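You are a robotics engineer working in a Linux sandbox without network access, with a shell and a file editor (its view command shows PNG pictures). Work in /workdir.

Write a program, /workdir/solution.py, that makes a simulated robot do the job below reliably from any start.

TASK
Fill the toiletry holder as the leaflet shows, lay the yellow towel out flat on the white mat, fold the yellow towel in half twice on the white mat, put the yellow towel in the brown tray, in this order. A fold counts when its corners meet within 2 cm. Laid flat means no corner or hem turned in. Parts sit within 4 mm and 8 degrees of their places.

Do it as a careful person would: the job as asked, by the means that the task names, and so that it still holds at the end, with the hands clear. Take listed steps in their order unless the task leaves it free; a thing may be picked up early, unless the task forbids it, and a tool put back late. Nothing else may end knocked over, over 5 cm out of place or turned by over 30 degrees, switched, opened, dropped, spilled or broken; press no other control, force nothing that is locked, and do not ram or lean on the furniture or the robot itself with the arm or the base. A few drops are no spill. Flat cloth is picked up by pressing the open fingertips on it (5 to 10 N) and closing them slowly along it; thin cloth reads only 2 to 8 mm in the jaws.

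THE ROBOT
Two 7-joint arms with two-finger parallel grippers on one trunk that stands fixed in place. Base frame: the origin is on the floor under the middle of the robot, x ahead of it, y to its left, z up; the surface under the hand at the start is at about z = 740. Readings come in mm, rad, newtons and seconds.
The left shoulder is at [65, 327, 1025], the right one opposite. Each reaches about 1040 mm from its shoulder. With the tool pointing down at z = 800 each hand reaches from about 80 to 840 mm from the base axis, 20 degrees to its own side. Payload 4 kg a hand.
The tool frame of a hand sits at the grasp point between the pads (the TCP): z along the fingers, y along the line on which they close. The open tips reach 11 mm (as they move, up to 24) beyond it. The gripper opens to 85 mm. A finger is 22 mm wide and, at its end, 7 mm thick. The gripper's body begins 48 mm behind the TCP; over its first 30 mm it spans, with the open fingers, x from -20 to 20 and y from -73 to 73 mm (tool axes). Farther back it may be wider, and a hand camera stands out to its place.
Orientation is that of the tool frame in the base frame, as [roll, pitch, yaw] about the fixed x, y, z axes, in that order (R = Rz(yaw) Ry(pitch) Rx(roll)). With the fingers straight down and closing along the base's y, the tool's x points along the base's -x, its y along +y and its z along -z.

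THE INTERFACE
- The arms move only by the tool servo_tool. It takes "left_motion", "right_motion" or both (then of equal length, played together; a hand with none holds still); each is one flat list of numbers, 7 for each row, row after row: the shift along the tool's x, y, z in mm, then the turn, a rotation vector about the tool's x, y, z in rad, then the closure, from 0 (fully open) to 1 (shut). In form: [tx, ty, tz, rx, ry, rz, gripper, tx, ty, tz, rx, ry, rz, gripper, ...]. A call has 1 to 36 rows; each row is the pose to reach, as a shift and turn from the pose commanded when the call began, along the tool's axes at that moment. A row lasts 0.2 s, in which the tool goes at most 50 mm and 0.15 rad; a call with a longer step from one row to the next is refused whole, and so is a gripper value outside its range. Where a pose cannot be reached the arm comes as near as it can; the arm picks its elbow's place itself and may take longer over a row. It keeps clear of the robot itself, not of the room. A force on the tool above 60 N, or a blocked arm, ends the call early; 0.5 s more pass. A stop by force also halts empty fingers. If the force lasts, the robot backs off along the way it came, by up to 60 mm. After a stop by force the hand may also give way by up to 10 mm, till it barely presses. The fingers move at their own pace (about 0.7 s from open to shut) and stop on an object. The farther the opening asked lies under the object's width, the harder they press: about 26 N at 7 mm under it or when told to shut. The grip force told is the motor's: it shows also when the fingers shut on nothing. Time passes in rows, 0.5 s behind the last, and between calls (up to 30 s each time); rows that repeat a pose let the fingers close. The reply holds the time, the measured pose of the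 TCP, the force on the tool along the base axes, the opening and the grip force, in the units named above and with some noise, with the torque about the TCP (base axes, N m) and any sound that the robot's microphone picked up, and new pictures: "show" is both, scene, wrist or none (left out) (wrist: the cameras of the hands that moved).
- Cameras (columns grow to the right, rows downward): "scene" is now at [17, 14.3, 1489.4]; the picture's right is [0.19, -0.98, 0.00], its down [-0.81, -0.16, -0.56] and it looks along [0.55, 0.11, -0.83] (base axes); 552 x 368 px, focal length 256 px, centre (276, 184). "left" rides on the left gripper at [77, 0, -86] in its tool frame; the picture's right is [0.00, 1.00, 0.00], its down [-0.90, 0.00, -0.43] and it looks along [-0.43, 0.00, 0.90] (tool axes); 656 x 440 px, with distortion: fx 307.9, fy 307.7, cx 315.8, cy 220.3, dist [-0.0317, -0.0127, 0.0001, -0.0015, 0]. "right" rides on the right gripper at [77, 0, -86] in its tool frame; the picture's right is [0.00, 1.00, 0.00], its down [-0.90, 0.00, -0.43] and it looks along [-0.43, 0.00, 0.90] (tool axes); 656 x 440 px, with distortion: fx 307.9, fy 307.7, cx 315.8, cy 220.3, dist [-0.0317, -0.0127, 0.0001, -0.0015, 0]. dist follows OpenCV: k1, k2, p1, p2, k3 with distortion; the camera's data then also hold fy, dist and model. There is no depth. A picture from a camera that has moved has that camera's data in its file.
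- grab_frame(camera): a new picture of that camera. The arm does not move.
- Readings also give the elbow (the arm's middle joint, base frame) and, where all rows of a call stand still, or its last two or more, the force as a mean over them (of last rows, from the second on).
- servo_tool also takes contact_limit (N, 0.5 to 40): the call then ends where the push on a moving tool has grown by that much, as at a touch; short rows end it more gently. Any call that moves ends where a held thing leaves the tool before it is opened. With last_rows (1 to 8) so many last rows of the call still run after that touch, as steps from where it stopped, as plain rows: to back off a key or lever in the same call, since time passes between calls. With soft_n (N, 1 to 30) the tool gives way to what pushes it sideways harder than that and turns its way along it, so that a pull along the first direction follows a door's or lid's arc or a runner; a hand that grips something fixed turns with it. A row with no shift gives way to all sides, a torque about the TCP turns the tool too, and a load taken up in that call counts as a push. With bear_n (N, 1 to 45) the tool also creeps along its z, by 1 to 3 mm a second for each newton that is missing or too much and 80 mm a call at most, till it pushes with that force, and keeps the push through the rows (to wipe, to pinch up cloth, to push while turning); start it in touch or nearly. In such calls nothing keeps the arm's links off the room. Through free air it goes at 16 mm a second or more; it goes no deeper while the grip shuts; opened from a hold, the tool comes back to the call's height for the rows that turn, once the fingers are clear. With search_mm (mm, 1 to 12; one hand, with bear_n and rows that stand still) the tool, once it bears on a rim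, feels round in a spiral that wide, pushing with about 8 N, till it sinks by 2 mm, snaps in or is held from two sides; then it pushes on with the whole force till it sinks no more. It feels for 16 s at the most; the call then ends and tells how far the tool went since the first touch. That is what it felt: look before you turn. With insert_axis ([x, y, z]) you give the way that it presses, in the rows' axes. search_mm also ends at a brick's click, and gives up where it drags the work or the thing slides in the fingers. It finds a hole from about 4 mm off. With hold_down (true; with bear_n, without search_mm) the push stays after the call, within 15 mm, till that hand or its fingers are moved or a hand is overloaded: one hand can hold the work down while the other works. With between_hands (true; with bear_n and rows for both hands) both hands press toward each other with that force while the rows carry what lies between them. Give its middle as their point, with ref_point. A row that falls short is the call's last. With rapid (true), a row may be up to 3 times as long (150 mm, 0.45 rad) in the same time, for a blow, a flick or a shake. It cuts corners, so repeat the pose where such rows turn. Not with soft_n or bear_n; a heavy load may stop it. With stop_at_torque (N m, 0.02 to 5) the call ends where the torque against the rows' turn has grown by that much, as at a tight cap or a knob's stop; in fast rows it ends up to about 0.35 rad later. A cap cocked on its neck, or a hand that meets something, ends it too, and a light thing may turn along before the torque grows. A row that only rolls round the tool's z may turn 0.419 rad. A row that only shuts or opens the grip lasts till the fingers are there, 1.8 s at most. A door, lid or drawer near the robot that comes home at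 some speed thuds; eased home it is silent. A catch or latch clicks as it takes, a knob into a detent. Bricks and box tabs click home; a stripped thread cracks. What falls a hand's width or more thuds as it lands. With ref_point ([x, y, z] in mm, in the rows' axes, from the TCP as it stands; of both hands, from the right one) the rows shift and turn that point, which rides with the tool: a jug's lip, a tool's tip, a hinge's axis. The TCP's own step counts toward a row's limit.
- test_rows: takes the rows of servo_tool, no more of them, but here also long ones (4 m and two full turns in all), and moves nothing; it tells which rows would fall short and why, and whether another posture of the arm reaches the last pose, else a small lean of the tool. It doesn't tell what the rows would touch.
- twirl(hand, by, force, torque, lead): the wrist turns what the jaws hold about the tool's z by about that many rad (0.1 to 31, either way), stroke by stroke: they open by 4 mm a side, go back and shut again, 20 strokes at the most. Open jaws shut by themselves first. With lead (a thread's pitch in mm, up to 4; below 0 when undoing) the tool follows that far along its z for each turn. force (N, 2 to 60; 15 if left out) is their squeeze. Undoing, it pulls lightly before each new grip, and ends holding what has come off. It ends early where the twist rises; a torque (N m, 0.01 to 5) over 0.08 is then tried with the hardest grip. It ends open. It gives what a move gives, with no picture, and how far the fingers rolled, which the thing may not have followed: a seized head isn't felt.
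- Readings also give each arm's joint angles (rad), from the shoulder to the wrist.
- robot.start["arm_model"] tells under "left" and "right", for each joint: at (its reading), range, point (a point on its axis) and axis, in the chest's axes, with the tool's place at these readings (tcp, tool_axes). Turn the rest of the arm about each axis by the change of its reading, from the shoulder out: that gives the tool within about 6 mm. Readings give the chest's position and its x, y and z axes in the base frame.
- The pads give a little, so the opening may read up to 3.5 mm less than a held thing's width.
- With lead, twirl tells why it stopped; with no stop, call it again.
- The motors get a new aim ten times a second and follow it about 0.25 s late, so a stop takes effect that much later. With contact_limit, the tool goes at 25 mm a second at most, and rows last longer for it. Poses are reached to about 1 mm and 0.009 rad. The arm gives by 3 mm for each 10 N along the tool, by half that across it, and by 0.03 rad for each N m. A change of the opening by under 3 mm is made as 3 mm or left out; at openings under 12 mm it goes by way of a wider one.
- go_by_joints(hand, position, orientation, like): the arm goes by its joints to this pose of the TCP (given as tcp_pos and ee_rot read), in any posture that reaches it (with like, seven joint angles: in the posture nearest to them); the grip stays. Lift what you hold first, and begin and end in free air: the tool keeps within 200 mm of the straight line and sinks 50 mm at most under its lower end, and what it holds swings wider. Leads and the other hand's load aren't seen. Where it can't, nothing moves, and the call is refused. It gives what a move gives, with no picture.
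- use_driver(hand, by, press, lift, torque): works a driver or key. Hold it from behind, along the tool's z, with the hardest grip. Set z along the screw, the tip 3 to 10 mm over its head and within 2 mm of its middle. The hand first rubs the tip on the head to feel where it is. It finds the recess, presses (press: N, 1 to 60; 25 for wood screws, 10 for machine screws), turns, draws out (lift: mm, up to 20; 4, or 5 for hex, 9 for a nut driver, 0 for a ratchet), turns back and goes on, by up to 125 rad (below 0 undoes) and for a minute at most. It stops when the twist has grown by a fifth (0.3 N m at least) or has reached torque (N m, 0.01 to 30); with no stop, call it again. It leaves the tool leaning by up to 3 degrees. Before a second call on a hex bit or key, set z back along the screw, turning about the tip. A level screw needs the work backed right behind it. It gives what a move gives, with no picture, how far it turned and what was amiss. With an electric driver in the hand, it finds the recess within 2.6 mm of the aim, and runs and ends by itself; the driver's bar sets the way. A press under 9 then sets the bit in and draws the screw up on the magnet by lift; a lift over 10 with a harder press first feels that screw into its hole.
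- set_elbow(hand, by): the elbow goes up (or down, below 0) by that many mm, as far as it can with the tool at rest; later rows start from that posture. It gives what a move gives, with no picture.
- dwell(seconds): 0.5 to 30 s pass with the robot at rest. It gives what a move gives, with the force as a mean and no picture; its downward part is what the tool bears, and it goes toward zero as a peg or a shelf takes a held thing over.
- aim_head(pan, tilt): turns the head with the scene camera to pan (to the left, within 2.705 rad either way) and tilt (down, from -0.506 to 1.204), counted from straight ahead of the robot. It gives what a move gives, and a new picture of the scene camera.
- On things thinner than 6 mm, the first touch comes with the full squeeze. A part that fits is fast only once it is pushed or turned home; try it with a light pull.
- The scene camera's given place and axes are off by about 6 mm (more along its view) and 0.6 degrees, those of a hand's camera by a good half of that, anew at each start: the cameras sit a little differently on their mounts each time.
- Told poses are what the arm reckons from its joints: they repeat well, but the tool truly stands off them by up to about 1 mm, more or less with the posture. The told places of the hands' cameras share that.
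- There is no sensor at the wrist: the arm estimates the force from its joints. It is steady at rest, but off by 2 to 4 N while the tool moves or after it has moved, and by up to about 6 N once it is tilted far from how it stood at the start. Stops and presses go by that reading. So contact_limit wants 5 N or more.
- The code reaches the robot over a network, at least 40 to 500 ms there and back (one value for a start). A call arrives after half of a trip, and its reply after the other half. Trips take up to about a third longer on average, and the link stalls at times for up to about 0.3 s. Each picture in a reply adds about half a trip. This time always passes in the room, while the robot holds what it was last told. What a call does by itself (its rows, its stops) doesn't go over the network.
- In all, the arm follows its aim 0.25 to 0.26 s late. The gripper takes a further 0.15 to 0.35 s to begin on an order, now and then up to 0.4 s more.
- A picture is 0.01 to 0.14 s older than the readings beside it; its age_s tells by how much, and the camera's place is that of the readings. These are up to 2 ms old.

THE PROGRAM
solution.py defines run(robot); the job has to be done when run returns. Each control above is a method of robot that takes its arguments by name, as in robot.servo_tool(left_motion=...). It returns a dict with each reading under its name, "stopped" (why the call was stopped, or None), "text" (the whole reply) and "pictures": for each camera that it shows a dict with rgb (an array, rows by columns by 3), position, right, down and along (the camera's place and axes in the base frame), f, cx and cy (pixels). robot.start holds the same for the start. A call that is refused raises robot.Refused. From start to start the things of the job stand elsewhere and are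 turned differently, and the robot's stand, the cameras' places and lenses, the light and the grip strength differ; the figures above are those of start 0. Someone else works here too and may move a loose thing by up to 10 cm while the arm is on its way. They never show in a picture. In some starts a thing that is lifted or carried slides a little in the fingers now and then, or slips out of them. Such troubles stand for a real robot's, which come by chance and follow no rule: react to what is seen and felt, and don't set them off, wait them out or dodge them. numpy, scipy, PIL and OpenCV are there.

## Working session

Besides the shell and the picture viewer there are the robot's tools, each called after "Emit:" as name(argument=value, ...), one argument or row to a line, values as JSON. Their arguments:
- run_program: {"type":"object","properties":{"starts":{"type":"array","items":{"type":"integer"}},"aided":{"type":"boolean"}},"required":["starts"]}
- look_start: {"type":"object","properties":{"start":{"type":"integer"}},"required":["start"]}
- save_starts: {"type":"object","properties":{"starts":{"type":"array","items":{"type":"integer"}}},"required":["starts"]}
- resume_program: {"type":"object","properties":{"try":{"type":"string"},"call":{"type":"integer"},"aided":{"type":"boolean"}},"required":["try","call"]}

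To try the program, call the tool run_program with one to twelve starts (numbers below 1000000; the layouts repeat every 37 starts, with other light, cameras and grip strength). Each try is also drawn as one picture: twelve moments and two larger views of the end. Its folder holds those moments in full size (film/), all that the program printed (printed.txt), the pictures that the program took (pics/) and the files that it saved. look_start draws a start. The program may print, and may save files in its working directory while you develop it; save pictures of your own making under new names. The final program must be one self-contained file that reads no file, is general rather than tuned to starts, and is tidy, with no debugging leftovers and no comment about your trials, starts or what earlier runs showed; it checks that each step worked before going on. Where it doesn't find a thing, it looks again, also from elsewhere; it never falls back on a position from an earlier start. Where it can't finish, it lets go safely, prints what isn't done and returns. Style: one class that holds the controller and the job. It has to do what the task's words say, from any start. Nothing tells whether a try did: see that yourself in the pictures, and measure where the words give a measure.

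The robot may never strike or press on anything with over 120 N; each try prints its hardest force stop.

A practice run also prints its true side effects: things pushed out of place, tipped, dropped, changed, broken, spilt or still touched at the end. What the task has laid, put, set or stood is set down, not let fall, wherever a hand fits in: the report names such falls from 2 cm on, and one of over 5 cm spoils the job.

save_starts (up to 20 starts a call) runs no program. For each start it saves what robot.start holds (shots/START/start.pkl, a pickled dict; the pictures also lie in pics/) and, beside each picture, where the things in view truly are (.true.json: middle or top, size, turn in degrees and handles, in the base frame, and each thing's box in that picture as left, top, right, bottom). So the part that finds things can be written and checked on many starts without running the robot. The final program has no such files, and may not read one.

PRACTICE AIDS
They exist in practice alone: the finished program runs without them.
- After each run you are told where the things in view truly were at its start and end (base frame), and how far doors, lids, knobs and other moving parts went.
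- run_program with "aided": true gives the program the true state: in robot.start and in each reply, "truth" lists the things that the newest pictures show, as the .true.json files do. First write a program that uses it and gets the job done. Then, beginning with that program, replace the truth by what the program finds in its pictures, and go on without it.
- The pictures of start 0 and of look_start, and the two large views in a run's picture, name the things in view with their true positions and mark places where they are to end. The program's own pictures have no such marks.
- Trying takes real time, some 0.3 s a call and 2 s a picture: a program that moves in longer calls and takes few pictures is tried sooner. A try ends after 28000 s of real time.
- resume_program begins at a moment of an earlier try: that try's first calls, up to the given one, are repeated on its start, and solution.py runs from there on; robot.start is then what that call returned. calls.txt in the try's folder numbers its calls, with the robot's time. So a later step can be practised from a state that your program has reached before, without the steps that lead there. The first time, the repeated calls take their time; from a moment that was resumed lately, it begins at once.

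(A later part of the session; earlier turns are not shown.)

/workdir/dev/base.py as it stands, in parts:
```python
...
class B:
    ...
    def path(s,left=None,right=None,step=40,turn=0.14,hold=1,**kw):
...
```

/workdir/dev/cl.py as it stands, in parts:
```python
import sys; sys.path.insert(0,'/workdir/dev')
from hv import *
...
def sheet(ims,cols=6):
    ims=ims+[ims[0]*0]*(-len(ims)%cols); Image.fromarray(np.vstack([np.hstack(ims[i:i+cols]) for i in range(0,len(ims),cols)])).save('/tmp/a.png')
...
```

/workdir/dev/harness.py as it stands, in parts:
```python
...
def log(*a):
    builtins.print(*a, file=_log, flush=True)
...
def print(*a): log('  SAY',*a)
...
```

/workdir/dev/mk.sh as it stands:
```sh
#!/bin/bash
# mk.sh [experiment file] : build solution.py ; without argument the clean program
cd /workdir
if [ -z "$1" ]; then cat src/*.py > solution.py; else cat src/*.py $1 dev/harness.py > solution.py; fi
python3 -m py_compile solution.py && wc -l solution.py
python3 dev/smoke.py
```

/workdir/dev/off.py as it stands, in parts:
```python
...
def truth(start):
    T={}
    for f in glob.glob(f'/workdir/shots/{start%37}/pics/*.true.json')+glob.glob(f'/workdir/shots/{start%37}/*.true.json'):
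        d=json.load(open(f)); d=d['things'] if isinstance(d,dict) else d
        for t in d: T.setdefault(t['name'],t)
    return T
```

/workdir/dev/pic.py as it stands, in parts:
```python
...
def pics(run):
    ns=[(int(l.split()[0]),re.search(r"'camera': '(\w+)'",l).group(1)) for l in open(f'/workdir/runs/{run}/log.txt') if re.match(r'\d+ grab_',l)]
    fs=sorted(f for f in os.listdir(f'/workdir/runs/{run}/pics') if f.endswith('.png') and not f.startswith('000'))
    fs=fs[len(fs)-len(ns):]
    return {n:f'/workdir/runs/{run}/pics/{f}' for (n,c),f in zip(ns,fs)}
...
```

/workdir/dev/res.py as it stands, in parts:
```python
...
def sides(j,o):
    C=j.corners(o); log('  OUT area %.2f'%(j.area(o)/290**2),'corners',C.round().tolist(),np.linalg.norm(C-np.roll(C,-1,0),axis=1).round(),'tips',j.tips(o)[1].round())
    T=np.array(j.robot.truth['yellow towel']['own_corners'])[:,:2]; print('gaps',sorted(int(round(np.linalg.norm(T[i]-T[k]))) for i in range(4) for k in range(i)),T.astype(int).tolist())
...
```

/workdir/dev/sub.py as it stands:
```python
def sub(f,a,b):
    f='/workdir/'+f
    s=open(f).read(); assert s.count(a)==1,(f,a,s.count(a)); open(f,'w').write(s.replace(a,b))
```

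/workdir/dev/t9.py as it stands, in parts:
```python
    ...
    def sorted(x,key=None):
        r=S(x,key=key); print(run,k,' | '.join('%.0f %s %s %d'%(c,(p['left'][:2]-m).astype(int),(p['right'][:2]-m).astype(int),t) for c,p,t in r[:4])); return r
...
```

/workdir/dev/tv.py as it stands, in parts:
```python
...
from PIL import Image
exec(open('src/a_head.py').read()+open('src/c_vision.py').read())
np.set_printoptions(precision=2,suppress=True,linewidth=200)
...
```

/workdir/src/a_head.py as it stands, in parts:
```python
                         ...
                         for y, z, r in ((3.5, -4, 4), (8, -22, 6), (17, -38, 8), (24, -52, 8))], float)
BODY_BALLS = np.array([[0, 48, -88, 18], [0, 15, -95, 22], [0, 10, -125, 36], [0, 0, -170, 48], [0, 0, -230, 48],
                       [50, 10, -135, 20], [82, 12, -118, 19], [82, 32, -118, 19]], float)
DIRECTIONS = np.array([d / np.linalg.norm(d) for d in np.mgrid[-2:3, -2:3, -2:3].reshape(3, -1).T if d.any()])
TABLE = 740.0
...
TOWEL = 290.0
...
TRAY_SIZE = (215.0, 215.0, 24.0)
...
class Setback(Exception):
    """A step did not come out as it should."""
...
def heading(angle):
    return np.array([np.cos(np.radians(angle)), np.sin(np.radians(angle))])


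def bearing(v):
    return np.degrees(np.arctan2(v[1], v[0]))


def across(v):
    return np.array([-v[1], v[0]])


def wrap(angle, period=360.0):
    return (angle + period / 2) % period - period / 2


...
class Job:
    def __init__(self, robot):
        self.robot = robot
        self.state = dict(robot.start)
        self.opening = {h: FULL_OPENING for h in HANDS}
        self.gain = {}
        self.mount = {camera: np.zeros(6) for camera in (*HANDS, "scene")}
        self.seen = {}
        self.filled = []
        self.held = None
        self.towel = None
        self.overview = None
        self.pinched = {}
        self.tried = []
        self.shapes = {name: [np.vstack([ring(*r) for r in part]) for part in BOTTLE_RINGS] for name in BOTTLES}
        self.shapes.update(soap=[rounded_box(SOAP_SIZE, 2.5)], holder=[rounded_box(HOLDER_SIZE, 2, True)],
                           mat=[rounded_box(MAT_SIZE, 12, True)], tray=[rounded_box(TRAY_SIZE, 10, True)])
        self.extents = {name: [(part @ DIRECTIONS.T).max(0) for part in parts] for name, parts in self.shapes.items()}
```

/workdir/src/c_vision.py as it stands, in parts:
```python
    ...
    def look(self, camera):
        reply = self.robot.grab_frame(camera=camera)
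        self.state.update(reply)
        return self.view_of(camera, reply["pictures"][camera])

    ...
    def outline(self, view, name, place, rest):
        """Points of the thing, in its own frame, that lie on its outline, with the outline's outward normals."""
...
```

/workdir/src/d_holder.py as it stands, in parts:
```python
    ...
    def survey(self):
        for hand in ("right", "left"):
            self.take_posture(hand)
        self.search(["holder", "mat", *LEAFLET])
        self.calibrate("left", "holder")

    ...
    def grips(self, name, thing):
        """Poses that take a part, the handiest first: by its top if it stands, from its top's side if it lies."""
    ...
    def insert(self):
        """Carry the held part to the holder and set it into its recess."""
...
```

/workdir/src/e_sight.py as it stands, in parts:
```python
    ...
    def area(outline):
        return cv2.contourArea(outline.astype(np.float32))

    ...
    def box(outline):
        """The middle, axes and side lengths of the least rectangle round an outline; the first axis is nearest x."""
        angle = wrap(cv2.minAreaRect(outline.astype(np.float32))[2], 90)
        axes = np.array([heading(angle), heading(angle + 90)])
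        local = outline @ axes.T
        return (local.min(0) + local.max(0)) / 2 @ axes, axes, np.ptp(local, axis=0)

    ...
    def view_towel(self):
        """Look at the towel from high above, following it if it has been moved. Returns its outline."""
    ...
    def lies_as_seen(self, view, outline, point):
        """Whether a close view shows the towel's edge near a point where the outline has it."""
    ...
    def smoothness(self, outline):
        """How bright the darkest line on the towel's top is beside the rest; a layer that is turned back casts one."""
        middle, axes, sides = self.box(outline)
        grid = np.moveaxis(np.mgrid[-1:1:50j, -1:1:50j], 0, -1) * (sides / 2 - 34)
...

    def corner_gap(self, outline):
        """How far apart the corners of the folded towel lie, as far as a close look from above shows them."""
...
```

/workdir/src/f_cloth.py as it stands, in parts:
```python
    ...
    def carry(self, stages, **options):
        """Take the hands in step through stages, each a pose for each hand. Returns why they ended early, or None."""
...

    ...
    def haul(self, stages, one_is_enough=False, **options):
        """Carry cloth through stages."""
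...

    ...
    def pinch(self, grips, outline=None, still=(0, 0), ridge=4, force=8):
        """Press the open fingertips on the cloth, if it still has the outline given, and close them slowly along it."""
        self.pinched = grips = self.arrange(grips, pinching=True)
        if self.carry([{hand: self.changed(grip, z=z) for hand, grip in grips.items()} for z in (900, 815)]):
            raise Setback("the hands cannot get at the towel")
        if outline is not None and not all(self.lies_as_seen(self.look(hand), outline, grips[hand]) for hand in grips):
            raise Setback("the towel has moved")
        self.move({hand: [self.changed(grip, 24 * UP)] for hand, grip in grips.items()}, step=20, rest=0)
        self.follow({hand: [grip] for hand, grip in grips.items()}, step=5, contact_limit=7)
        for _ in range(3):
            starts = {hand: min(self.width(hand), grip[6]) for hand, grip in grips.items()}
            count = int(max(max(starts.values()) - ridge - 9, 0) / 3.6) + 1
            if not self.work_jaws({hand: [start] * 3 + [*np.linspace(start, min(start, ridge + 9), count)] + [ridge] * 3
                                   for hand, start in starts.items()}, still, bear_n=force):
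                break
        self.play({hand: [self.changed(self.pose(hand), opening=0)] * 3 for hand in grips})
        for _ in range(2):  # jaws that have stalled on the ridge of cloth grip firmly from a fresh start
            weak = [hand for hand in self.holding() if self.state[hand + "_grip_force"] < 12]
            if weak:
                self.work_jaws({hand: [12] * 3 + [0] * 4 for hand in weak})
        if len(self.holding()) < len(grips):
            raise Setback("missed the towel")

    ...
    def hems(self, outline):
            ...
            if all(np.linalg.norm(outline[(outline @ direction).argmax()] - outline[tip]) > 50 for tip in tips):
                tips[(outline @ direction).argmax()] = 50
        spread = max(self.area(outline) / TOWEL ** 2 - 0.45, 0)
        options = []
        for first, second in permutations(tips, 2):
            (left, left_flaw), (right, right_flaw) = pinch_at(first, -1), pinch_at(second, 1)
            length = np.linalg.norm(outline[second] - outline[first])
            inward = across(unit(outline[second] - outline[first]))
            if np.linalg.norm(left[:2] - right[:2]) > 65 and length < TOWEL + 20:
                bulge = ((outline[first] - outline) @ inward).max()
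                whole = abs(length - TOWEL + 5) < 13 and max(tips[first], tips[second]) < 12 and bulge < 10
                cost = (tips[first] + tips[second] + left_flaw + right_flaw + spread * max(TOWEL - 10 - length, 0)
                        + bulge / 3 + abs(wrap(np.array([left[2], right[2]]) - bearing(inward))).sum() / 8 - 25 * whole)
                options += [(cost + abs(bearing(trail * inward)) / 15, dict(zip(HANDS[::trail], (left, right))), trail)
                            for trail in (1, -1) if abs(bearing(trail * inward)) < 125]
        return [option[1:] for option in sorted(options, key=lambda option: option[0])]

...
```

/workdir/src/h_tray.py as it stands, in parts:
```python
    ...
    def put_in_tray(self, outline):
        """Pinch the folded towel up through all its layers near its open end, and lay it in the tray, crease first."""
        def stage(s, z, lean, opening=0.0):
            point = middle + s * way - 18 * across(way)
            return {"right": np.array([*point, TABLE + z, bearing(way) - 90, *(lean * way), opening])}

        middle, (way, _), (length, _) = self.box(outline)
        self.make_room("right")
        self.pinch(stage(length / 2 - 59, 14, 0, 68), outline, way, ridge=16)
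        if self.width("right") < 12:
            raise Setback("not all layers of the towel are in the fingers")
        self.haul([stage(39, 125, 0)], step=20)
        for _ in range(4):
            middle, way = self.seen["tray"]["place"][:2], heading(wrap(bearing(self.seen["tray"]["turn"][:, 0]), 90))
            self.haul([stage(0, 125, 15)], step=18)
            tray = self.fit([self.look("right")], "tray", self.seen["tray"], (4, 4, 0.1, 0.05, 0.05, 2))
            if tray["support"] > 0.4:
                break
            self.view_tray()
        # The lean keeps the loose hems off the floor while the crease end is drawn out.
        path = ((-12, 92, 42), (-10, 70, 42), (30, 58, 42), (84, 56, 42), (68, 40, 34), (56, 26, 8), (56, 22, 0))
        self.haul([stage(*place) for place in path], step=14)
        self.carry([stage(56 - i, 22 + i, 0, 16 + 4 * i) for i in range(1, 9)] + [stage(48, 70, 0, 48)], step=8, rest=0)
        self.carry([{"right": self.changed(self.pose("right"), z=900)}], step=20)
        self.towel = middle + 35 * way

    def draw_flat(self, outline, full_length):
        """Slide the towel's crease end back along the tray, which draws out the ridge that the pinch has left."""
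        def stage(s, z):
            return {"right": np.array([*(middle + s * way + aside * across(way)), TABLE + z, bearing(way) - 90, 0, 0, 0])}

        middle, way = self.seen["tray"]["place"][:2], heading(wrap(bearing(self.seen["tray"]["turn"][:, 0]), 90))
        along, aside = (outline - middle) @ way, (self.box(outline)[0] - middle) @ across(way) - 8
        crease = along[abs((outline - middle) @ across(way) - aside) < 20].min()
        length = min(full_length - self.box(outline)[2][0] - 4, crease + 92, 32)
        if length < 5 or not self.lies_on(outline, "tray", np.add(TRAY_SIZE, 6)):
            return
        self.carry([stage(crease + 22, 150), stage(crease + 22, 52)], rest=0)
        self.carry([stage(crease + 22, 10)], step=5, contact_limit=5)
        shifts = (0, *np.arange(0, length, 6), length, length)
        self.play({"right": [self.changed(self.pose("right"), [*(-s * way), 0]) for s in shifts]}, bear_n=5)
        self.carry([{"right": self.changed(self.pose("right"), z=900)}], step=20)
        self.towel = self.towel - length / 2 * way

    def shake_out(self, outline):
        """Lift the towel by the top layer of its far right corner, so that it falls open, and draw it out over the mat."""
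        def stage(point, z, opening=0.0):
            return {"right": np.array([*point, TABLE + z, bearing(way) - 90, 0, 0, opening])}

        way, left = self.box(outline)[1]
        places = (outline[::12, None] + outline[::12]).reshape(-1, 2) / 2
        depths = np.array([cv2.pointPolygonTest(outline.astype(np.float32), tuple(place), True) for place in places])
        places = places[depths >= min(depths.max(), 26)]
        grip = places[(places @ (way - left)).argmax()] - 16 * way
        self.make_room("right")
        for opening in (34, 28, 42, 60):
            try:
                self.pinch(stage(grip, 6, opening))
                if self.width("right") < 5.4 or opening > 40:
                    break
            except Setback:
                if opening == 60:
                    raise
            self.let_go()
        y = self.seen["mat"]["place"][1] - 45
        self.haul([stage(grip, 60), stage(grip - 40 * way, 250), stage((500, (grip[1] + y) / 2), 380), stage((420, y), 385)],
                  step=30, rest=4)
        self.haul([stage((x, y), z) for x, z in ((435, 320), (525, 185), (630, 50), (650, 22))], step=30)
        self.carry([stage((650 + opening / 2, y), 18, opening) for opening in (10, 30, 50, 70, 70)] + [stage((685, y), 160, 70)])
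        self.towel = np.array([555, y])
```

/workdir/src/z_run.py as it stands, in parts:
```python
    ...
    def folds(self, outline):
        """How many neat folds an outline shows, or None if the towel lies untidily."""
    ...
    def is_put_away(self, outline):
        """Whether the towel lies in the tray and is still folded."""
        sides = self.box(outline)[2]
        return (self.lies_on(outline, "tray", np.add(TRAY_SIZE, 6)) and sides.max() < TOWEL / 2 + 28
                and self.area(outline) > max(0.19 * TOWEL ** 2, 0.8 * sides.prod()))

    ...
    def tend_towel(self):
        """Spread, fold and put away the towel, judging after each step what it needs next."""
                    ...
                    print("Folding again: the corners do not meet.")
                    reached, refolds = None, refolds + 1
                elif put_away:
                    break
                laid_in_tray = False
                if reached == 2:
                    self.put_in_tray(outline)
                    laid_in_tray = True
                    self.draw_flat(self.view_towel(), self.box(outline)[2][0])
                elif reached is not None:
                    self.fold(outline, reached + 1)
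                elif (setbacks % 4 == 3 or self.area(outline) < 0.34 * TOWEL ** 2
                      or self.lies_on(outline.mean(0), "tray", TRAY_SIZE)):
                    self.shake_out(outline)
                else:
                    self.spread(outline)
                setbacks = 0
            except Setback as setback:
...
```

View /tmp/a.png

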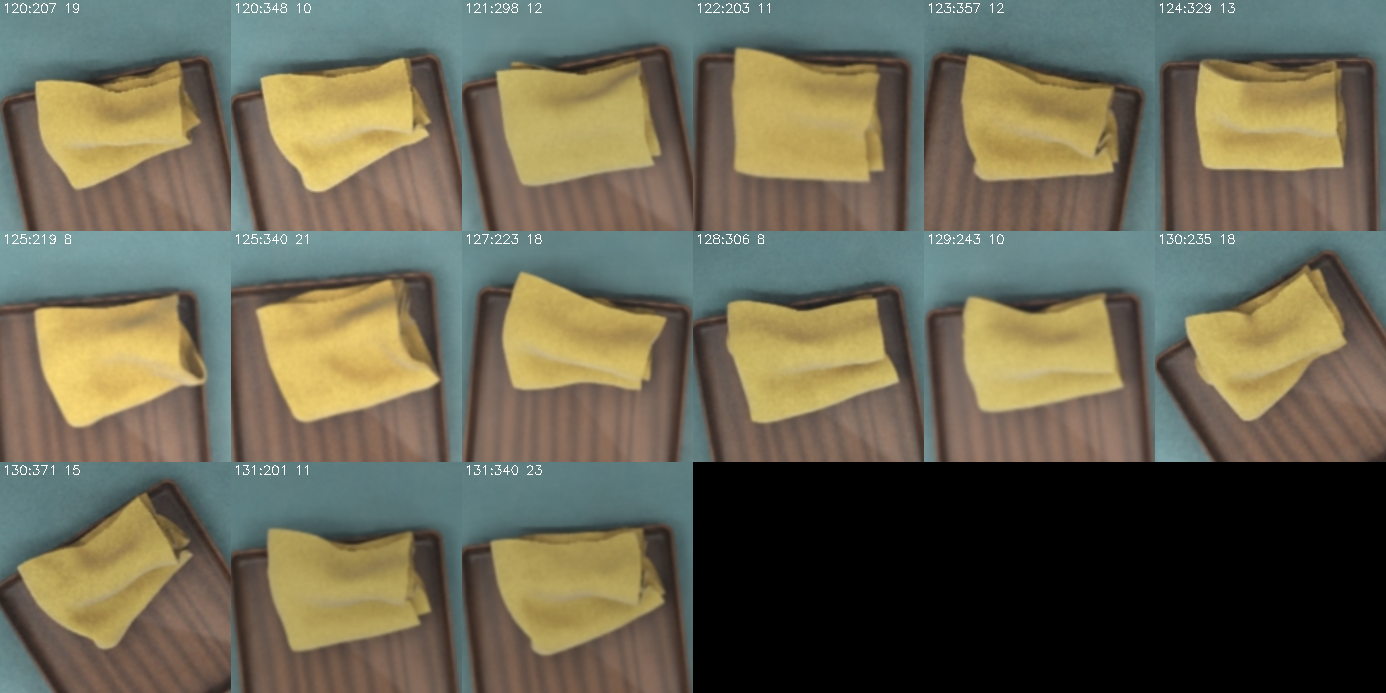

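```bash
cd /workdir; show(){ awk -v a=$2 -v b=$3 '/^[0-9]+ /{n=$1} n>=a && n<=b' runs/094_start$1/log.txt | grep -v "grab_" | cut -c1-${4:-230}; }; echo 126; show 126 280 332 | grep -v TOWEL | cut -c1-200 | tail -42; echo 124; show 124 222 229 260; echo 121; show 121 173 178 260
```

```text
126
300 servo  l n14 p[408.1, 158.3, 1100.5] F[-0.3, 2.8, -0.5] w85.3 g0.1  653.6 1607
302 servo  l n3 p[388.6, 115.2, 1099.2] F[0.1, 3.3, -1.3] w85.3 g0.1  655.2 1610
  OUT from 298 area 0.26 box [171. 176.] fill 0.72 rel [-76. -38.] hems [134. 117. 143. 141.] tips [14.  9. 45. 38. 27. 28.] folds None gaps [52, 71, 86, 103, 119, 151] open 0.27
304 servo  l n14 p[430.9, 480.6, 1055.0] F[-0.7, 0.3, -1.5] w85.3 g0.0  659.2 1615
305 servo  r n18 p[449.1, 44.6, 829.1] F[-1.0, -2.3, -0.8] w35.3 g0.2  663.4 1619
306 servo  r n2 p[446.1, 45.0, 801.6] F[0.1, -1.9, -1.3] w35.3 g0.0  664.5 1621
307 servo {'contact_limit': 7} r n6 p[446.8, 45.9, 779.1] F[0.9, -1.3, 1.3] w33.8 g0.1  666.8 1629
308 servo {'bear_n': 8} r n12 p[450.5, 63.8, 771.7] F[-1.5, -3.4, 8.7] w6.8 g11.8  676.2 1669
309 servo  r n3 p[450.5, 63.8, 771.7] F[-1.5, -3.3, 8.5] w6.8 g11.8  682.2 1699
310 servo  r n7 p[450.7, 64.3, 771.7] F[-1.0, -2.3, 7.1] w5.0 g28.4  686.5 1719
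311 servo  r n27 p[419.9, 109.7, 1144.1] F[1.0, -1.2, -0.2] w4.7 g26.7  693.1 1751
312 servo  r n36 p[420.9, 107.5, 1139.7] F[1.8, -2.2, 2.0] w4.7 g25.8  694.8 1761
    > right hand out of reach, approached as far as the arm can: row 3 (row 3: joint 6, 7 at its end (1 is at the shoulder); short by 2.0 mm and 0.07 rad)
  SAY Trying again: the towel has not come along: out of reach.
313 servo  r n36 p[420.1, 106.2, 1137.8] F[1.4, -1.7, 2.6] w4.7 g26.0  695.7 1767
    > right hand out of reach, approached as far as the arm can: row 1 (row 1: joint 6, 7 at its end (1 is at the shoulder); short by 4.0 mm and 0.087 rad)
314 servo {'contact_limit': 8} r n36 p[416.8, 107.9, 959.4] F[-0.3, -0.3, 0.2] w4.7 g25.7  703.5 1816
315 servo {'contact_limit': 8} r n36 p[416.6, 108.9, 798.0] F[2.5, -4.5, 4.8] w4.7 g25.4 row 35 (right hand): the force on the tool changed by as mu 711.2 1862
316 servo  l n4 p[430.9, 479.8, 1055.4] F[0.1, 0.6, -0.9] w85.3 g0.0 | r n4 p[416.0, 109.2, 798.2] F[2.7, -3.5, 3.7] w34.9 g0.1  713.6 1875
317 servo  l n4 p[430.9, 479.8, 1055.3] F[0.1, 0.4, -1.0] w85.3 g0.0 | r n4 p[415.8, 109.2, 922.2] F[2.0, 0.0, -0.2] w34.9 g0.1  715.1 1880
318 servo  r n36 p[417.0, 45.5, 958.6] F[-0.6, 0.1, 1.5] w34.9 g0.1  717.1 1884
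    > right hand out of reach, approached as far as the arm can: row 6 (row 6: joint 6, 7 at its end (1 is at the shoulder); short by 5.0 mm and 0.07 rad)
319 servo  r n36 p[416.4, 42.5, 959.6] F[-0.9, -0.8, 0.5] w34.9 g0.1  717.9 1886
    > right hand out of reach, approached as far as the arm can: row 1 (row 1: joint 6, 7 at its end (1 is at the shoulder); short by 11.0 mm and 0.105 rad)
320 go_by {'hand': 'right'} r n0 p[450.3, -330.3, 1049.9] F[1.1, -0.8, -1.0] w34.9 g0.0  725.0 1895
321 servo  r n5 p[429.6, -480.0, 1054.6] F[0.8, -2.3, 0.5] w34.9 g0.0  726.6 1898
322 servo  l n14 p[389.2, 116.0, 1100.0] F[0.7, 0.2, -1.0] w85.3 g0.1  730.0 1902
  OUT from 320 area 0.19 box [130. 172.] fill 0.71 rel [-97. -38.] hems [110. 147. 102. 137.] tips [53. 17. 22. 34. 49. 34. 14.] folds None gaps [1, 24, 71, 71, 85, 86] open 0.21
324 servo  l n14 p[429.8, 481.4, 1053.1] F[-0.5, 1.9, 0.4] w85.3 g0.0  733.9 1908
325 servo  r n18 p[407.4, 50.0, 828.6] F[-0.1, -2.7, -1.6] w34.9 g0.1  738.2 1914
326 servo  r n36 p[407.5, 49.3, 811.3] F[1.2, -0.2, -0.7] w34.9 g0.0  745.4 1941
    > right hand out of reach, approached as far as the arm can: row 33 (row 33: joint 5, 7 at its end (1 is at the shoulder); short by 2.0 mm and 0.157 rad)
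327 servo  l n4 p[429.8, 480.9, 1053.2] F[-1.0, 0.3, 0.4] w85.3 g0.1 | r n4 p[407.5, 49.3, 811.3] F[1.1, -0.2, -0.7] w64.8 g0.0  747.4 1948
328 servo  l n4 p[429.8, 481.0, 1053.2] F[-0.6, 0.6, 0.6] w85.3 g0.1 | r n4 p[407.9, 48.2, 820.6] F[-0.2, -1.3, -0.5] w64.8 g0.0  748.3 1951
    > right hand out of reach, approached as far as the arm can: row 1 (row 1: joint 5, 7 at its end (1 is at the shoulder); short by 24.0 mm and 0.017 rad)
329 servo  r n25 p[407.8, 47.2, 820.4] F[-0.6, -0.4, -1.5] w64.8 g0.0  749.1 1953
    > right hand out of reach, approached as far as the arm can: row 1 (row 1: joint 5, 7 at its end (1 is at the shoulder); short by 5.0 mm and 0.105 rad)
330 servo  l n4 p[429.9, 480.8, 1054.0] F[-0.3, 1.1, 0.4] w85.3 g0.1 | r n4 p[407.9, 47.2, 820.4] F[-0.6, -0.4, -1.5] w85.3 g0.0  751.0 1955
331 servo  l n4 p[429.9, 480.8, 1053.9] F[-0.3, 1.7, 0.0] w85.3 g0.0 | r n4 p[408.0, 46.2, 829.4] F[-0.1, -1.1, -1.0] w85.3 g0.1  751.8 1956
    > right hand out of reach, approached as far as the arm can: row 1 (row 1: joint 5, 7 at its end (1 is at the shoulder); short by 22.0 mm and 0.017 rad)
332 servo  r n25 p[408.2, 46.1, 828.3] F[0.2, -0.3, -0.5] w85.3 g0.2  752.6 1957
    > right hand out of reach, approached as far as the arm can: row 1 (row 1: joint 5, 7 at its end (1 is at the shoulder); short by 5.0 mm and 0.105 rad)
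124
222 servo {'contact_limit': 7} l n6 p[681.7, 120.0, 770.9] F[6.3, 7.8, 3.3] w39.5 g0.9 | r n6 p[676.1, 33.8, 771.5] F[-8.7, -9.2, 3.1] w40.3 g0.1  442.7 1101
      TOWEL [[706, 34, 745], [466, 40, 758], [516, 4, 745], [702, 36, 743]] 0.4 788.0
223 servo {'bear_n': 8} l n14 p[683.1, 119.3, 770.7] F[8.1, 6.9, 6.1] w5.3 g6.2 | r n14 p[677.5, 34.8, 771.5] F[-9.6, -10.5, 8.5] w6.7 g18.8  447.3 1124
      TOWEL [[693, 30, 744], [483, 25, 775], [516, 3, 745], [690, 32, 743]] 0.38 791.0
224 servo  l n3 p[682.9, 119.3, 770.6] F[7.2, 7.9, 7.7] w3.6 g42.4 | r n3 p[677.5, 34.8, 771.4] F[-9.1, -9.5, 7.8] w6.7 g19.5  453.3 1152
      TOWEL [[693, 30, 744], [483, 25, 775], [516, 3, 745], [690, 32, 743]] 0.38 791.0
225 servo  l n4 p[678.4, 121.0, 816.5] F[9.4, 13.3, -1.2] w3.6 g43.1 | r n4 p[677.0, 34.3, 822.3] F[-11.5, -15.4, 2.6] w6.4 g18.1  457.8 1174
      TOWEL [[689, 33, 785], [487, 21, 776], [515, 3, 745], [682, 30, 781]] 0.37 820.0
226 servo  l n13 p[679.2, 119.7, 827.7] F[6.5, 13.4, 10.7] w3.6 g43.0 | r n13 p[675.7, 33.0, 835.3] F[-9.3, -13.9, -8.3] w6.4 g17.6  458.7 1181
    > left hand out of reach, approached as far as the arm can: row 1 (row 1: the arm would meet the other arm; short by 24.0 mm and 0.017 rad)
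      TOWEL [[687, 31, 798], [489, 19, 775], [514, 2, 745], [681, 28, 794]] 0.36 832.0
  SAY Trying again: the towel has not come along: out of reach.
227 servo  l n3 p[680.7, 119.8, 808.2] F[7.5, 15.6, 9.9] w3.6 g42.8 | r n3 p[674.0, 33.0, 807.5] F[-9.5, -15.2, -7.0] w6.4 g18.1  460.0 1187
      TOWEL [[684, 34, 770], [488, 20, 775], [514, 2, 745], [677, 32, 766]] 0.38 807.0
228 servo {'contact_limit': 8} l n8 p[681.2, 119.5, 777.1] F[6.4, 14.6, 15.6] w3.6 g42.6 | r n8 p[673.7, 32.3, 776.5] F[-9.6, -12.8, -5.8] w6.4 g18.2  462.2 1198
      TOWEL [[688, 35, 746], [489, 20, 775], [514, 2, 745], [680, 39, 744]] 0.38 791.0
229 servo  l n4 p[680.3, 121.1, 774.4] F[7.8, 12.5, 13.6] w33.3 g0.1 | r n4 p[673.6, 30.2, 773.8] F[-10.6, -14.6, -5.4] w36.4 g0.1  464.3 1207
      TOWEL [[700, 39, 745], [489, 20, 776], [514, 2, 745], [692, 43, 744]] 0.39 791.0
121
173 servo {'bear_n': 8} l n14 p[431.8, 212.6, 771.4] F[-1.0, -0.1, 7.8] w6.0 g10.4 | r n14 p[395.2, 122.2, 770.8] F[1.4, -0.7, 7.9] w7.9 g19.2  306.4 591
      TOWEL [[434, 54, 745], [662, 75, 748], [646, 169, 745], [402, 185, 748]] 0.48 773.0
174 servo  l n3 p[431.8, 212.6, 771.4] F[-1.1, -0.1, 7.9] w6.0 g10.2 | r n3 p[395.4, 122.1, 770.8] F[1.7, -1.3, 7.9] w7.2 g34.5  312.4 622
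175 servo  l n7 p[431.4, 212.5, 771.5] F[-0.7, 0.0, 9.1] w4.1 g34.7  315.8 637
      TOWEL [[434, 54, 745], [662, 75, 748], [646, 169, 745], [402, 183, 750]] 0.47 773.0
176 servo  l n4 p[430.9, 215.6, 822.2] F[0.2, 1.6, 0.6] w3.6 g34.4 | r n4 p[389.9, 117.2, 822.2] F[-1.5, 1.8, 0.3] w6.7 g35.0  317.2 643
      TOWEL [[413, 69, 745], [651, 73, 748], [638, 169, 745], [406, 186, 797]] 0.45 820.0
177 servo  l n25 p[437.5, 229.9, 875.9] F[0.8, 1.6, 1.8] w2.4 g34.6 | r n25 p[413.0, 88.9, 897.9] F[1.3, 1.8, 2.2] w6.7 g34.8 row 7 (left hand): the force on the tool passed its limit a 319.3 654
    > stops so far: 1, the hardest at 64 N
      TOWEL [[378, 44, 797], [620, 93, 747], [580, 177, 745], [415, 207, 882]] 0.39 889.0
  SAY Trying again: the towel has not come along: stopped in row 7 (left hand): the force on the tool passed its limit at 64 N (the readings are from after the stop) (hand on the other arm); the commanded pose is now the measured one.
178 servo  l n7 p[430.6, 214.7, 810.8] F[-0.2, 1.3, 3.0] w2.4 g34.5 | r n7 p[392.7, 121.1, 809.1] F[0.1, 1.2, 2.0] w6.7 g35.0  321.3 665
    > stops so far: 1, the hardest at 64 N
      TOWEL [[336, 115, 747], [619, 92, 747], [580, 177, 745], [406, 187, 818]] 0.41 818.0
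```

```bash
cd /workdir; grep -n "passed its limit\|was blocked" runs/094*/log.txt | grep -v SAY | cut -c1-330; grep -n "def make_room" -A22 src/*.py | cut -d- -f3- ; python3 - <<'E'
import sys; sys.path.insert(0,'/workdir/dev')
from cl import *
ims=[]
for run,ns in (('094_start126',(251,258,259,260)),('094_start122',(348,355,356,357))):
    P=pics(run); print([k for k in P if ns[0]-1<=k<=ns[-1]+2])
    for k in [k for k in sorted(P) if ns[0]-1<=k<=ns[-1]+2][:3]:
        im=cv2.resize(np.array(Image.open(P[k]).convert('RGB')),(492,330)); cv2.putText(im,str(k),(4,16),0,.6,(255,255,255),2); ims.append(im)
sheet(ims,3)
E
```

```text
runs/094_start121/log.txt:436:177 servo  l n25 p[437.5, 229.9, 875.9] F[0.8, 1.6, 1.8] w2.4 g34.6 | r n25 p[413.0, 88.9, 897.9] F[1.3, 1.8, 2.2] w6.7 g34.8 row 7 (left hand): the force on the tool passed its limit a 319.3 654
runs/094_start122/log.txt:686:339 servo  l n21 p[668.1, 164.2, 1025.1] F[1.8, -1.7, -6.4] w3.1 g24.7 | r n21 p[678.4, 83.6, 1027.5] F[1.4, -1.1, -1.6] w0.0 g20.0 row 9 (right hand): the force on the tool passed its limit  804.5 2360
runs/094_start122/log.txt:689:340 servo  l n19 p[666.1, 171.3, 1029.4] F[2.1, -0.1, -3.2] w3.1 g24.4 | r n19 p[684.9, 77.4, 1037.3] F[-1.5, 0.9, -1.5] w0.0 g19.9 row 7 (right hand): the force on the tool passed its limit  807.0 2374
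runs/094_start124/log.txt:491:231 servo  r n17 p[674.7, 27.2, 891.9] F[-1.6, 1.7, 0.5] w36.4 g0.0 row 3 (right hand): the arm was blocked (hand on the other  469.5 1227
runs/094_start129/log.txt:693:327 servo  l n7 p[418.8, 204.0, 781.7] F[-0.6, -0.4, -1.9] w49.9 g0.1 | r n7 p[407.9, 55.5, 787.5] F[-0.3, -1.3, 2.7] w49.9 g0.1 row 7 (right hand): the force on the tool passed its limit  841.3 2270
runs/094_start131/log.txt:722:369 servo  l n5 p[641.7, 123.8, 777.5] F[1.8, -1.1, 4.2] w8.2 g18.8 | r n5 p[671.5, 51.5, 776.8] F[-2.5, 4.4, -0.3] w8.5 g24.3 row 5 (left hand): the arm was blocked (hand on the other a 794.4 2280
src/d_holder.py:3:    def make_room(self, hand):
        """Park the other hand."""
        other = HANDS[hand == "left"]
        side = 1 if other == "left" else -1
        park = np.array([430, 480 * side, 1030, 90 * side, 0, 0, self.opening[other]], float)
        if np.linalg.norm(self.pose(other)[:3] - park[:3]) > 20:
            self.travel(other, park)

    def search(self, names):
        """Look over the table from one place after another until all the named things are seen."""
        for name in names:
            self.seen.pop(name, None)
        for hand, x, y, yaw in (("left", 560, 460, 90), ("left", 520, 600, 60), ("left", 600, 280, 90),
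                                ("left", 430, 380, 0), ("left", 700, 450, 20), ("left", 560, 120, 45),
                                ("left", 480, 720, 90), ("right", 560, -150, -60), ("right", 560, -420, -60)):
            self.make_room(hand)
            self.travel(hand, self.within_reach(hand, np.array([x, y, 1090, yaw, 0, 0, self.opening[hand]], float)))
            view = self.look(hand)
            for name in names:
                known = self.seen.get(name, {"merit": 1.05})["merit"]
                thing = known < 1.5 and self.find(view, name)
                if thing and thing["merit"] > known:
                    self.seen[name] = thing
[252, 254, 257]
[348, 350, 353, 354]
```

View /tmp/a.png

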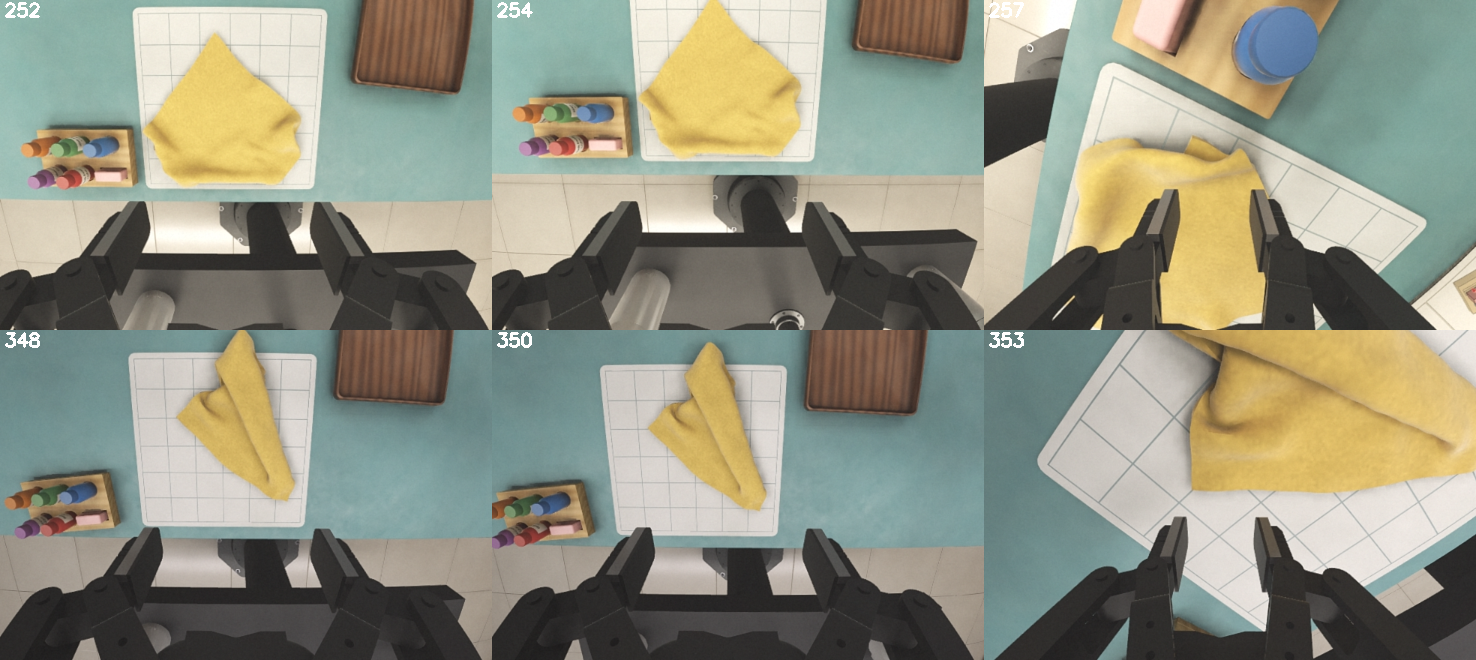

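```bash
cd /workdir; grep -h "SAY.*\(passed its limit\|was blocked\)" runs/0[789]*/log.txt | sed -E 's/.*stopped in row [0-9]+//; s/\(the readings[^)]*\)//; s/; the comm.*//; s/at [0-9]+ N//' | sort | uniq -c; python3 - <<'E'
import re,glob,numpy as np
R=[]
for f in sorted(glob.glob('runs/07[6-9]*/log.txt')+glob.glob('runs/0[89]*/log.txt')):
    prev=None; d=None; ev=''
    for l in open(f):
        m=re.match(r"(\d+) servo \{'bear_n.*? l n\d+ p(\[.*?\]).* r n\d+ p(\[.*?\])",l)
        if m: d=np.linalg.norm(np.subtract(eval(m[2]),eval(m[3]))[:2])
        if ('passed its limit' in l or 'was blocked' in l or 'meet the other arm' in l) and d: ev='X'
        if 'OUT from' in l:
            a=float(l.split('area')[1].split()[0]); st=l.split('folds')[1].split()[0]
            if prev and prev[1]=='None' and d: R.append((d,prev[0],a,ev))
            prev=(a,st); d=None; ev=''
R.sort()
for lo,hi in ((0,100),(100,130),(130,160),(160,200),(200,235),(235,300)):
    X=[r for r in R if lo<=r[0]<hi]; print(lo,hi,len(X),'bumps',sum(r[3]=='X' for r in X),' '.join('%d:%d>%d%s'%(r[0],r[1]*100,r[2]*100,r[3]) for r in X if hi<235 or r[3]))
E
grep -n "^32[4-7] " runs/094_start129/log.txt | cut -c1-250; grep -c . runs/094_start129/calls.txt; sed -n 327,329p runs/094_start129/calls.txt | cut -c1-300
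```

```text
      1  (left hand): the arm was blocked (hand on the other arm)
      1  (left hand): the force on the tool passed its limit   (hand on the other arm)
      1  (right hand): the force on the tool passed its limit   (hand on the other arm)
0 100 11 bumps 7 66:39>41X 78:35>40X 82:39>24X 84:38>40X 94:35>68 95:47>56 96:37>37X 96:35>47 97:46>41X 97:52>75 98:26>21X
100 130 129 bumps 0 100:23>35 100:43>53 101:31>35 102:22>28 104:53>77 105:35>51 109:35>31 110:21>41 111:28>68 112:37>72 112:43>59 112:43>80 113:23>25 113:43>78 113:43>81 113:43>97 113:43>80 113:43>61 114:43>61 114:43>61 114:43>97 114:43>78 114:43>61 114:43>98 114:43>97 114:43>80 114:43>97 114:43>97 114:43>62 114:43>59 114:43>62 114:43>62 114:43>80 114:43>80 114:43>97 114:43>97 114:43>97 114:43>96 114:43>97 114:43>79 114:43>96 114:43>96 114:43>79 114:43>97 114:43>77 114:43>96 114:43>96 114:43>57 114:43>96 114:43>60 114:43>61 114:43>80 114:43>96 115:43>62 115:43>79 115:43>97 115:43>79 115:43>60 115:43>97 115:43>97 115:43>97 115:43>97 115:43>98 115:43>96 115:43>96 115:43>64 115:25>36 115:43>96 115:43>61 115:43>92 115:36>55 115:43>96 115:43>61 115:43>85 115:43>79 115:43>62 115:43>97 115:43>62 115:43>97 115:43>79 115:43>62 115:43>97 115:43>97 115:43>79 115:43>79 115:43>97 115:43>78 115:43>79 115:43>62 115:43>97 115:43>96 115:43>97 115:43>80 115:43>97 115:43>78 115:43>98 116:43>97 116:43>76 116:43>96 116:43>97 116:43>61 116:43>96 116:43>97 116:43>81 116:43>85 116:43>95 117:43>97 117:43>71 118:43>97 118:43>80 118:38>54 118:43>94 119:43>96 119:43>62 120:28>50 123:43>96 126:38>50 126:40>62 126:23>25 127:23>25 127:41>50 127:21>28 127:36>50 127:23>23 128:21>23 128:28>31 129:37>49 129:20>48 129:25>25
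130 160 41 bumps 1 130:22>25 130:35>32 130:40>51 131:40>51 131:41>96 132:38>49 132:49>64 132:25>28 133:47>56 133:27>55 133:30>36 134:28>33 134:20>23 134:21>23 134:49>75 136:20>26 136:53>54 136:25>28 137:25>33 137:33>56 138:23>25 138:47>73 139:31>32 140:26>27 140:32>47 140:42>39X 141:44>71 142:52>55 142:21>51 146:42>56 146:42>46 147:26>49 148:34>73 149:42>51 150:42>79 150:42>47 152:31>30 153:38>74 154:25>31 155:33>40 159:56>64
160 200 18 bumps 0 161:55>66 161:36>40 163:41>69 164:51>77 164:47>77 166:56>64 167:55>78 167:41>69 168:43>43 170:49>76 171:60>68 176:64>68 177:49>73 181:62>75 191:53>85 193:56>98 195:69>91 195:62>73
200 235 16 bumps 0 
235 300 128 bumps 0 
687:324 servo {'contact_limit': 6} l n18 p[591.8, 214.6, 1067.4] F[-0.1, -2.5, -0.6] w6.7 g24.7 | r n18 p[581.1, 63.5, 1059.6] F[0.7, 0.8, -1.7] w2.9 g30.6 row 4 (left hand): touch 831.6 2227
689:325 servo  l n19 p[438.6, 214.7, 799.7] F[12.5, 0.5, 1.8] w6.4 g24.4 | r n19 p[424.6, 62.5, 798.3] F[-11.9, -1.4, -1.0] w2.9 g30.4  836.6 2247
691:326 servo  l n4 p[444.2, 212.3, 775.8] F[21.2, 7.3, 9.1] w6.1 g23.7 | r n4 p[430.3, 64.0, 773.3] F[-26.6, -9.5, 7.1] w2.9 g31.0  838.5 2257
693:327 servo  l n7 p[418.8, 204.0, 781.7] F[-0.6, -0.4, -1.9] w49.9 g0.1 | r n7 p[407.9, 55.5, 787.5] F[-0.3, -1.3, 2.7] w49.9 g0.1 row 7 (right hand): the force on the tool passed its limit  841.3 2270
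369
327 841.3 s servo_tool
328 843.5 s servo_tool
329 850.4 s servo_tool
```

```bash
cd /workdir; cp -r src bak/src_094; cat > /tmp/ed.py <<'E'
import sys; sys.path.insert(0,'dev')
from sub import sub
sub('src/a_head.py','''[0, 0, -230, 48],
                       [50, 10''','''[0, 0, -230, 48],
                       [0, 0, -280, 52], [0, 0, -333, 57], [50, 10''')
sub('src/a_head.py','''        self.overview = None
''','''        self.overview = None
        self.doubted = np.zeros(2)
''')
sub('src/f_cloth.py','right[:2]) > 65 and','right[:2]) > 104 and')
sub('src/f_cloth.py','''        if outline is not None and not all(self.lies_as_seen(self.look(hand), outline, grips[hand]) for hand in grips):
            raise Setback("the towel has moved")
''','''        if outline is not None and np.linalg.norm(outline.mean(0) - self.doubted) > 6:
            if not all(self.lies_as_seen(self.look(hand), outline, grips[hand]) for hand in grips):
                self.doubted = outline.mean(0)  # the doubt is settled if the next look from above finds it there again
                raise Setback("the towel seems to have moved")
''')
s=open('src/h_tray.py').read()
a=s.index('    def draw_flat('); b=s.index('    def shake_out(')
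s=s[:a]+'''    def pat(self, point, way):
        """Press down the ridge that the pinch has left across the towel."""
        def stage(z):
            return {"right": np.array([*point, TABLE + z, bearing(way), 0, 0, 60])}

        self.carry([stage(150), stage(80)], rest=0)
        self.carry([stage(24)], step=5, contact_limit=6)
        self.carry([stage(150)], step=20)

'''+s[b:]
s=s.replace('''        path = ((-12, 92, 42), (-10, 70, 42), (30, 58, 42), (84, 56, 42), (68, 40, 34), (56, 26, 8), (56, 22, 0))''','''        path = ((-36, 92, 42), (-34, 70, 42), (6, 58, 42), (60, 56, 42), (44, 40, 34), (32, 26, 8), (32, 22, 0))''')
s=s.replace('[stage(56 - i, 22 + i, 0, 16 + 4 * i) for i in range(1, 9)] + [stage(48, 70, 0, 48)]','[stage(32 - i, 22 + i, 0, 16 + 4 * i) for i in range(1, 9)] + [stage(24, 70, 0, 48)]')
s=s.replace('self.haul([stage(0, 125, 15)], step=18)','self.haul([stage(-20, 125, 15)], step=18)')
s=s.replace('self.towel = middle + 35 * way','self.towel = middle + 15 * way')
s=s.replace('''            return {"right": np.array([*point, TABLE + z, bearing(way) - 90, 0, 0, opening])}''','''            return {"right": np.array([*point, TABLE + z, bearing(way) + 90, 0, 0, opening])}''')
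open('src/h_tray.py','w').write(s)
sub('src/z_run.py','''                    self.draw_flat(self.view_towel(), self.box(outline)[2][0])
''','')
sub('src/z_run.py','max(0.19 * TOWEL ** 2, 0.8 * sides.prod())','max(0.16 * TOWEL ** 2, 0.72 * sides.prod())')
sub('src/z_run.py','np.add(TRAY_SIZE, 6)','np.add(TRAY_SIZE, 12)')
E
python3 /tmp/ed.py; git diff --stat 2>/dev/null | tail -1; diff -r bak/src_094/h_tray.py src/h_tray.py | grep -c '^>'; cat > dev/x_m.py <<'E'
TRACE=['can_carry']
LIMIT=1150
def TT(j): return np.array(j.robot.truth['yellow towel']['own_corners'])
def rel(j,o,tag):
    m,ax,sd=j.box(o); T=TT(j); T=T[np.argsort(-T[:,2])]; D=np.linalg.norm(T[:,None,:2]-T[:,:2],axis=2).max()
    log('  REL',tag,j.robot.n,'box',sd.round().tolist(),'fill %.2f'%(j.area(o)/sd.prod()),'sm %.2f'%j.smoothness(o),((T[1:,:2]-T[0,:2])@ax.T).round().astype(int).tolist(),(T[:,2]-740).astype(int).tolist(),'top',j.robot.truth['yellow towel']['top_z']-740,'max %.0f'%D,'away',j.is_put_away(o))
def main(j):
    put=Job.put_in_tray; vt=Job.view_towel; neat=Job.is_neat; done=[]
    def put2(j,o):
        rel(j,o,'mat'); put(j,o); o=vt(j); rel(j,o,'laid')
        middle, way = j.seen["tray"]["place"][:2], heading(wrap(bearing(j.seen["tray"]["turn"][:, 0]), 90))
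        k=int(j.seen['tray']['place'][0]*10)%2
        for s in ((26,26),(16,36))[k]:
            j.pat(middle+s*way-5*across(way),way); o=vt(j); rel(j,o,'pat%d'%s)
        log('  GAP seen %.0f'%j.corner_gap(o)); done.append(1)
    def neat2(j,o,t):
        if t: return False
        return True
    def vt2(j):
        if time.time()-j.robot.t0>LIMIT: raise KeyboardInterrupt
        o=vt(j)
        if done and j.folds(o)==0: raise KeyboardInterrupt
        return o
    Job.put_in_tray=put2; Job.view_towel=vt2; Job.is_neat=neat2
    try: j.survey(); j.tend_towel()
    except KeyboardInterrupt: log('  SAY out of time')
E
dev/mk.sh dev/x_m.py
```

```text
12
1599 solution.py
smoke ok: go_by_joints
```

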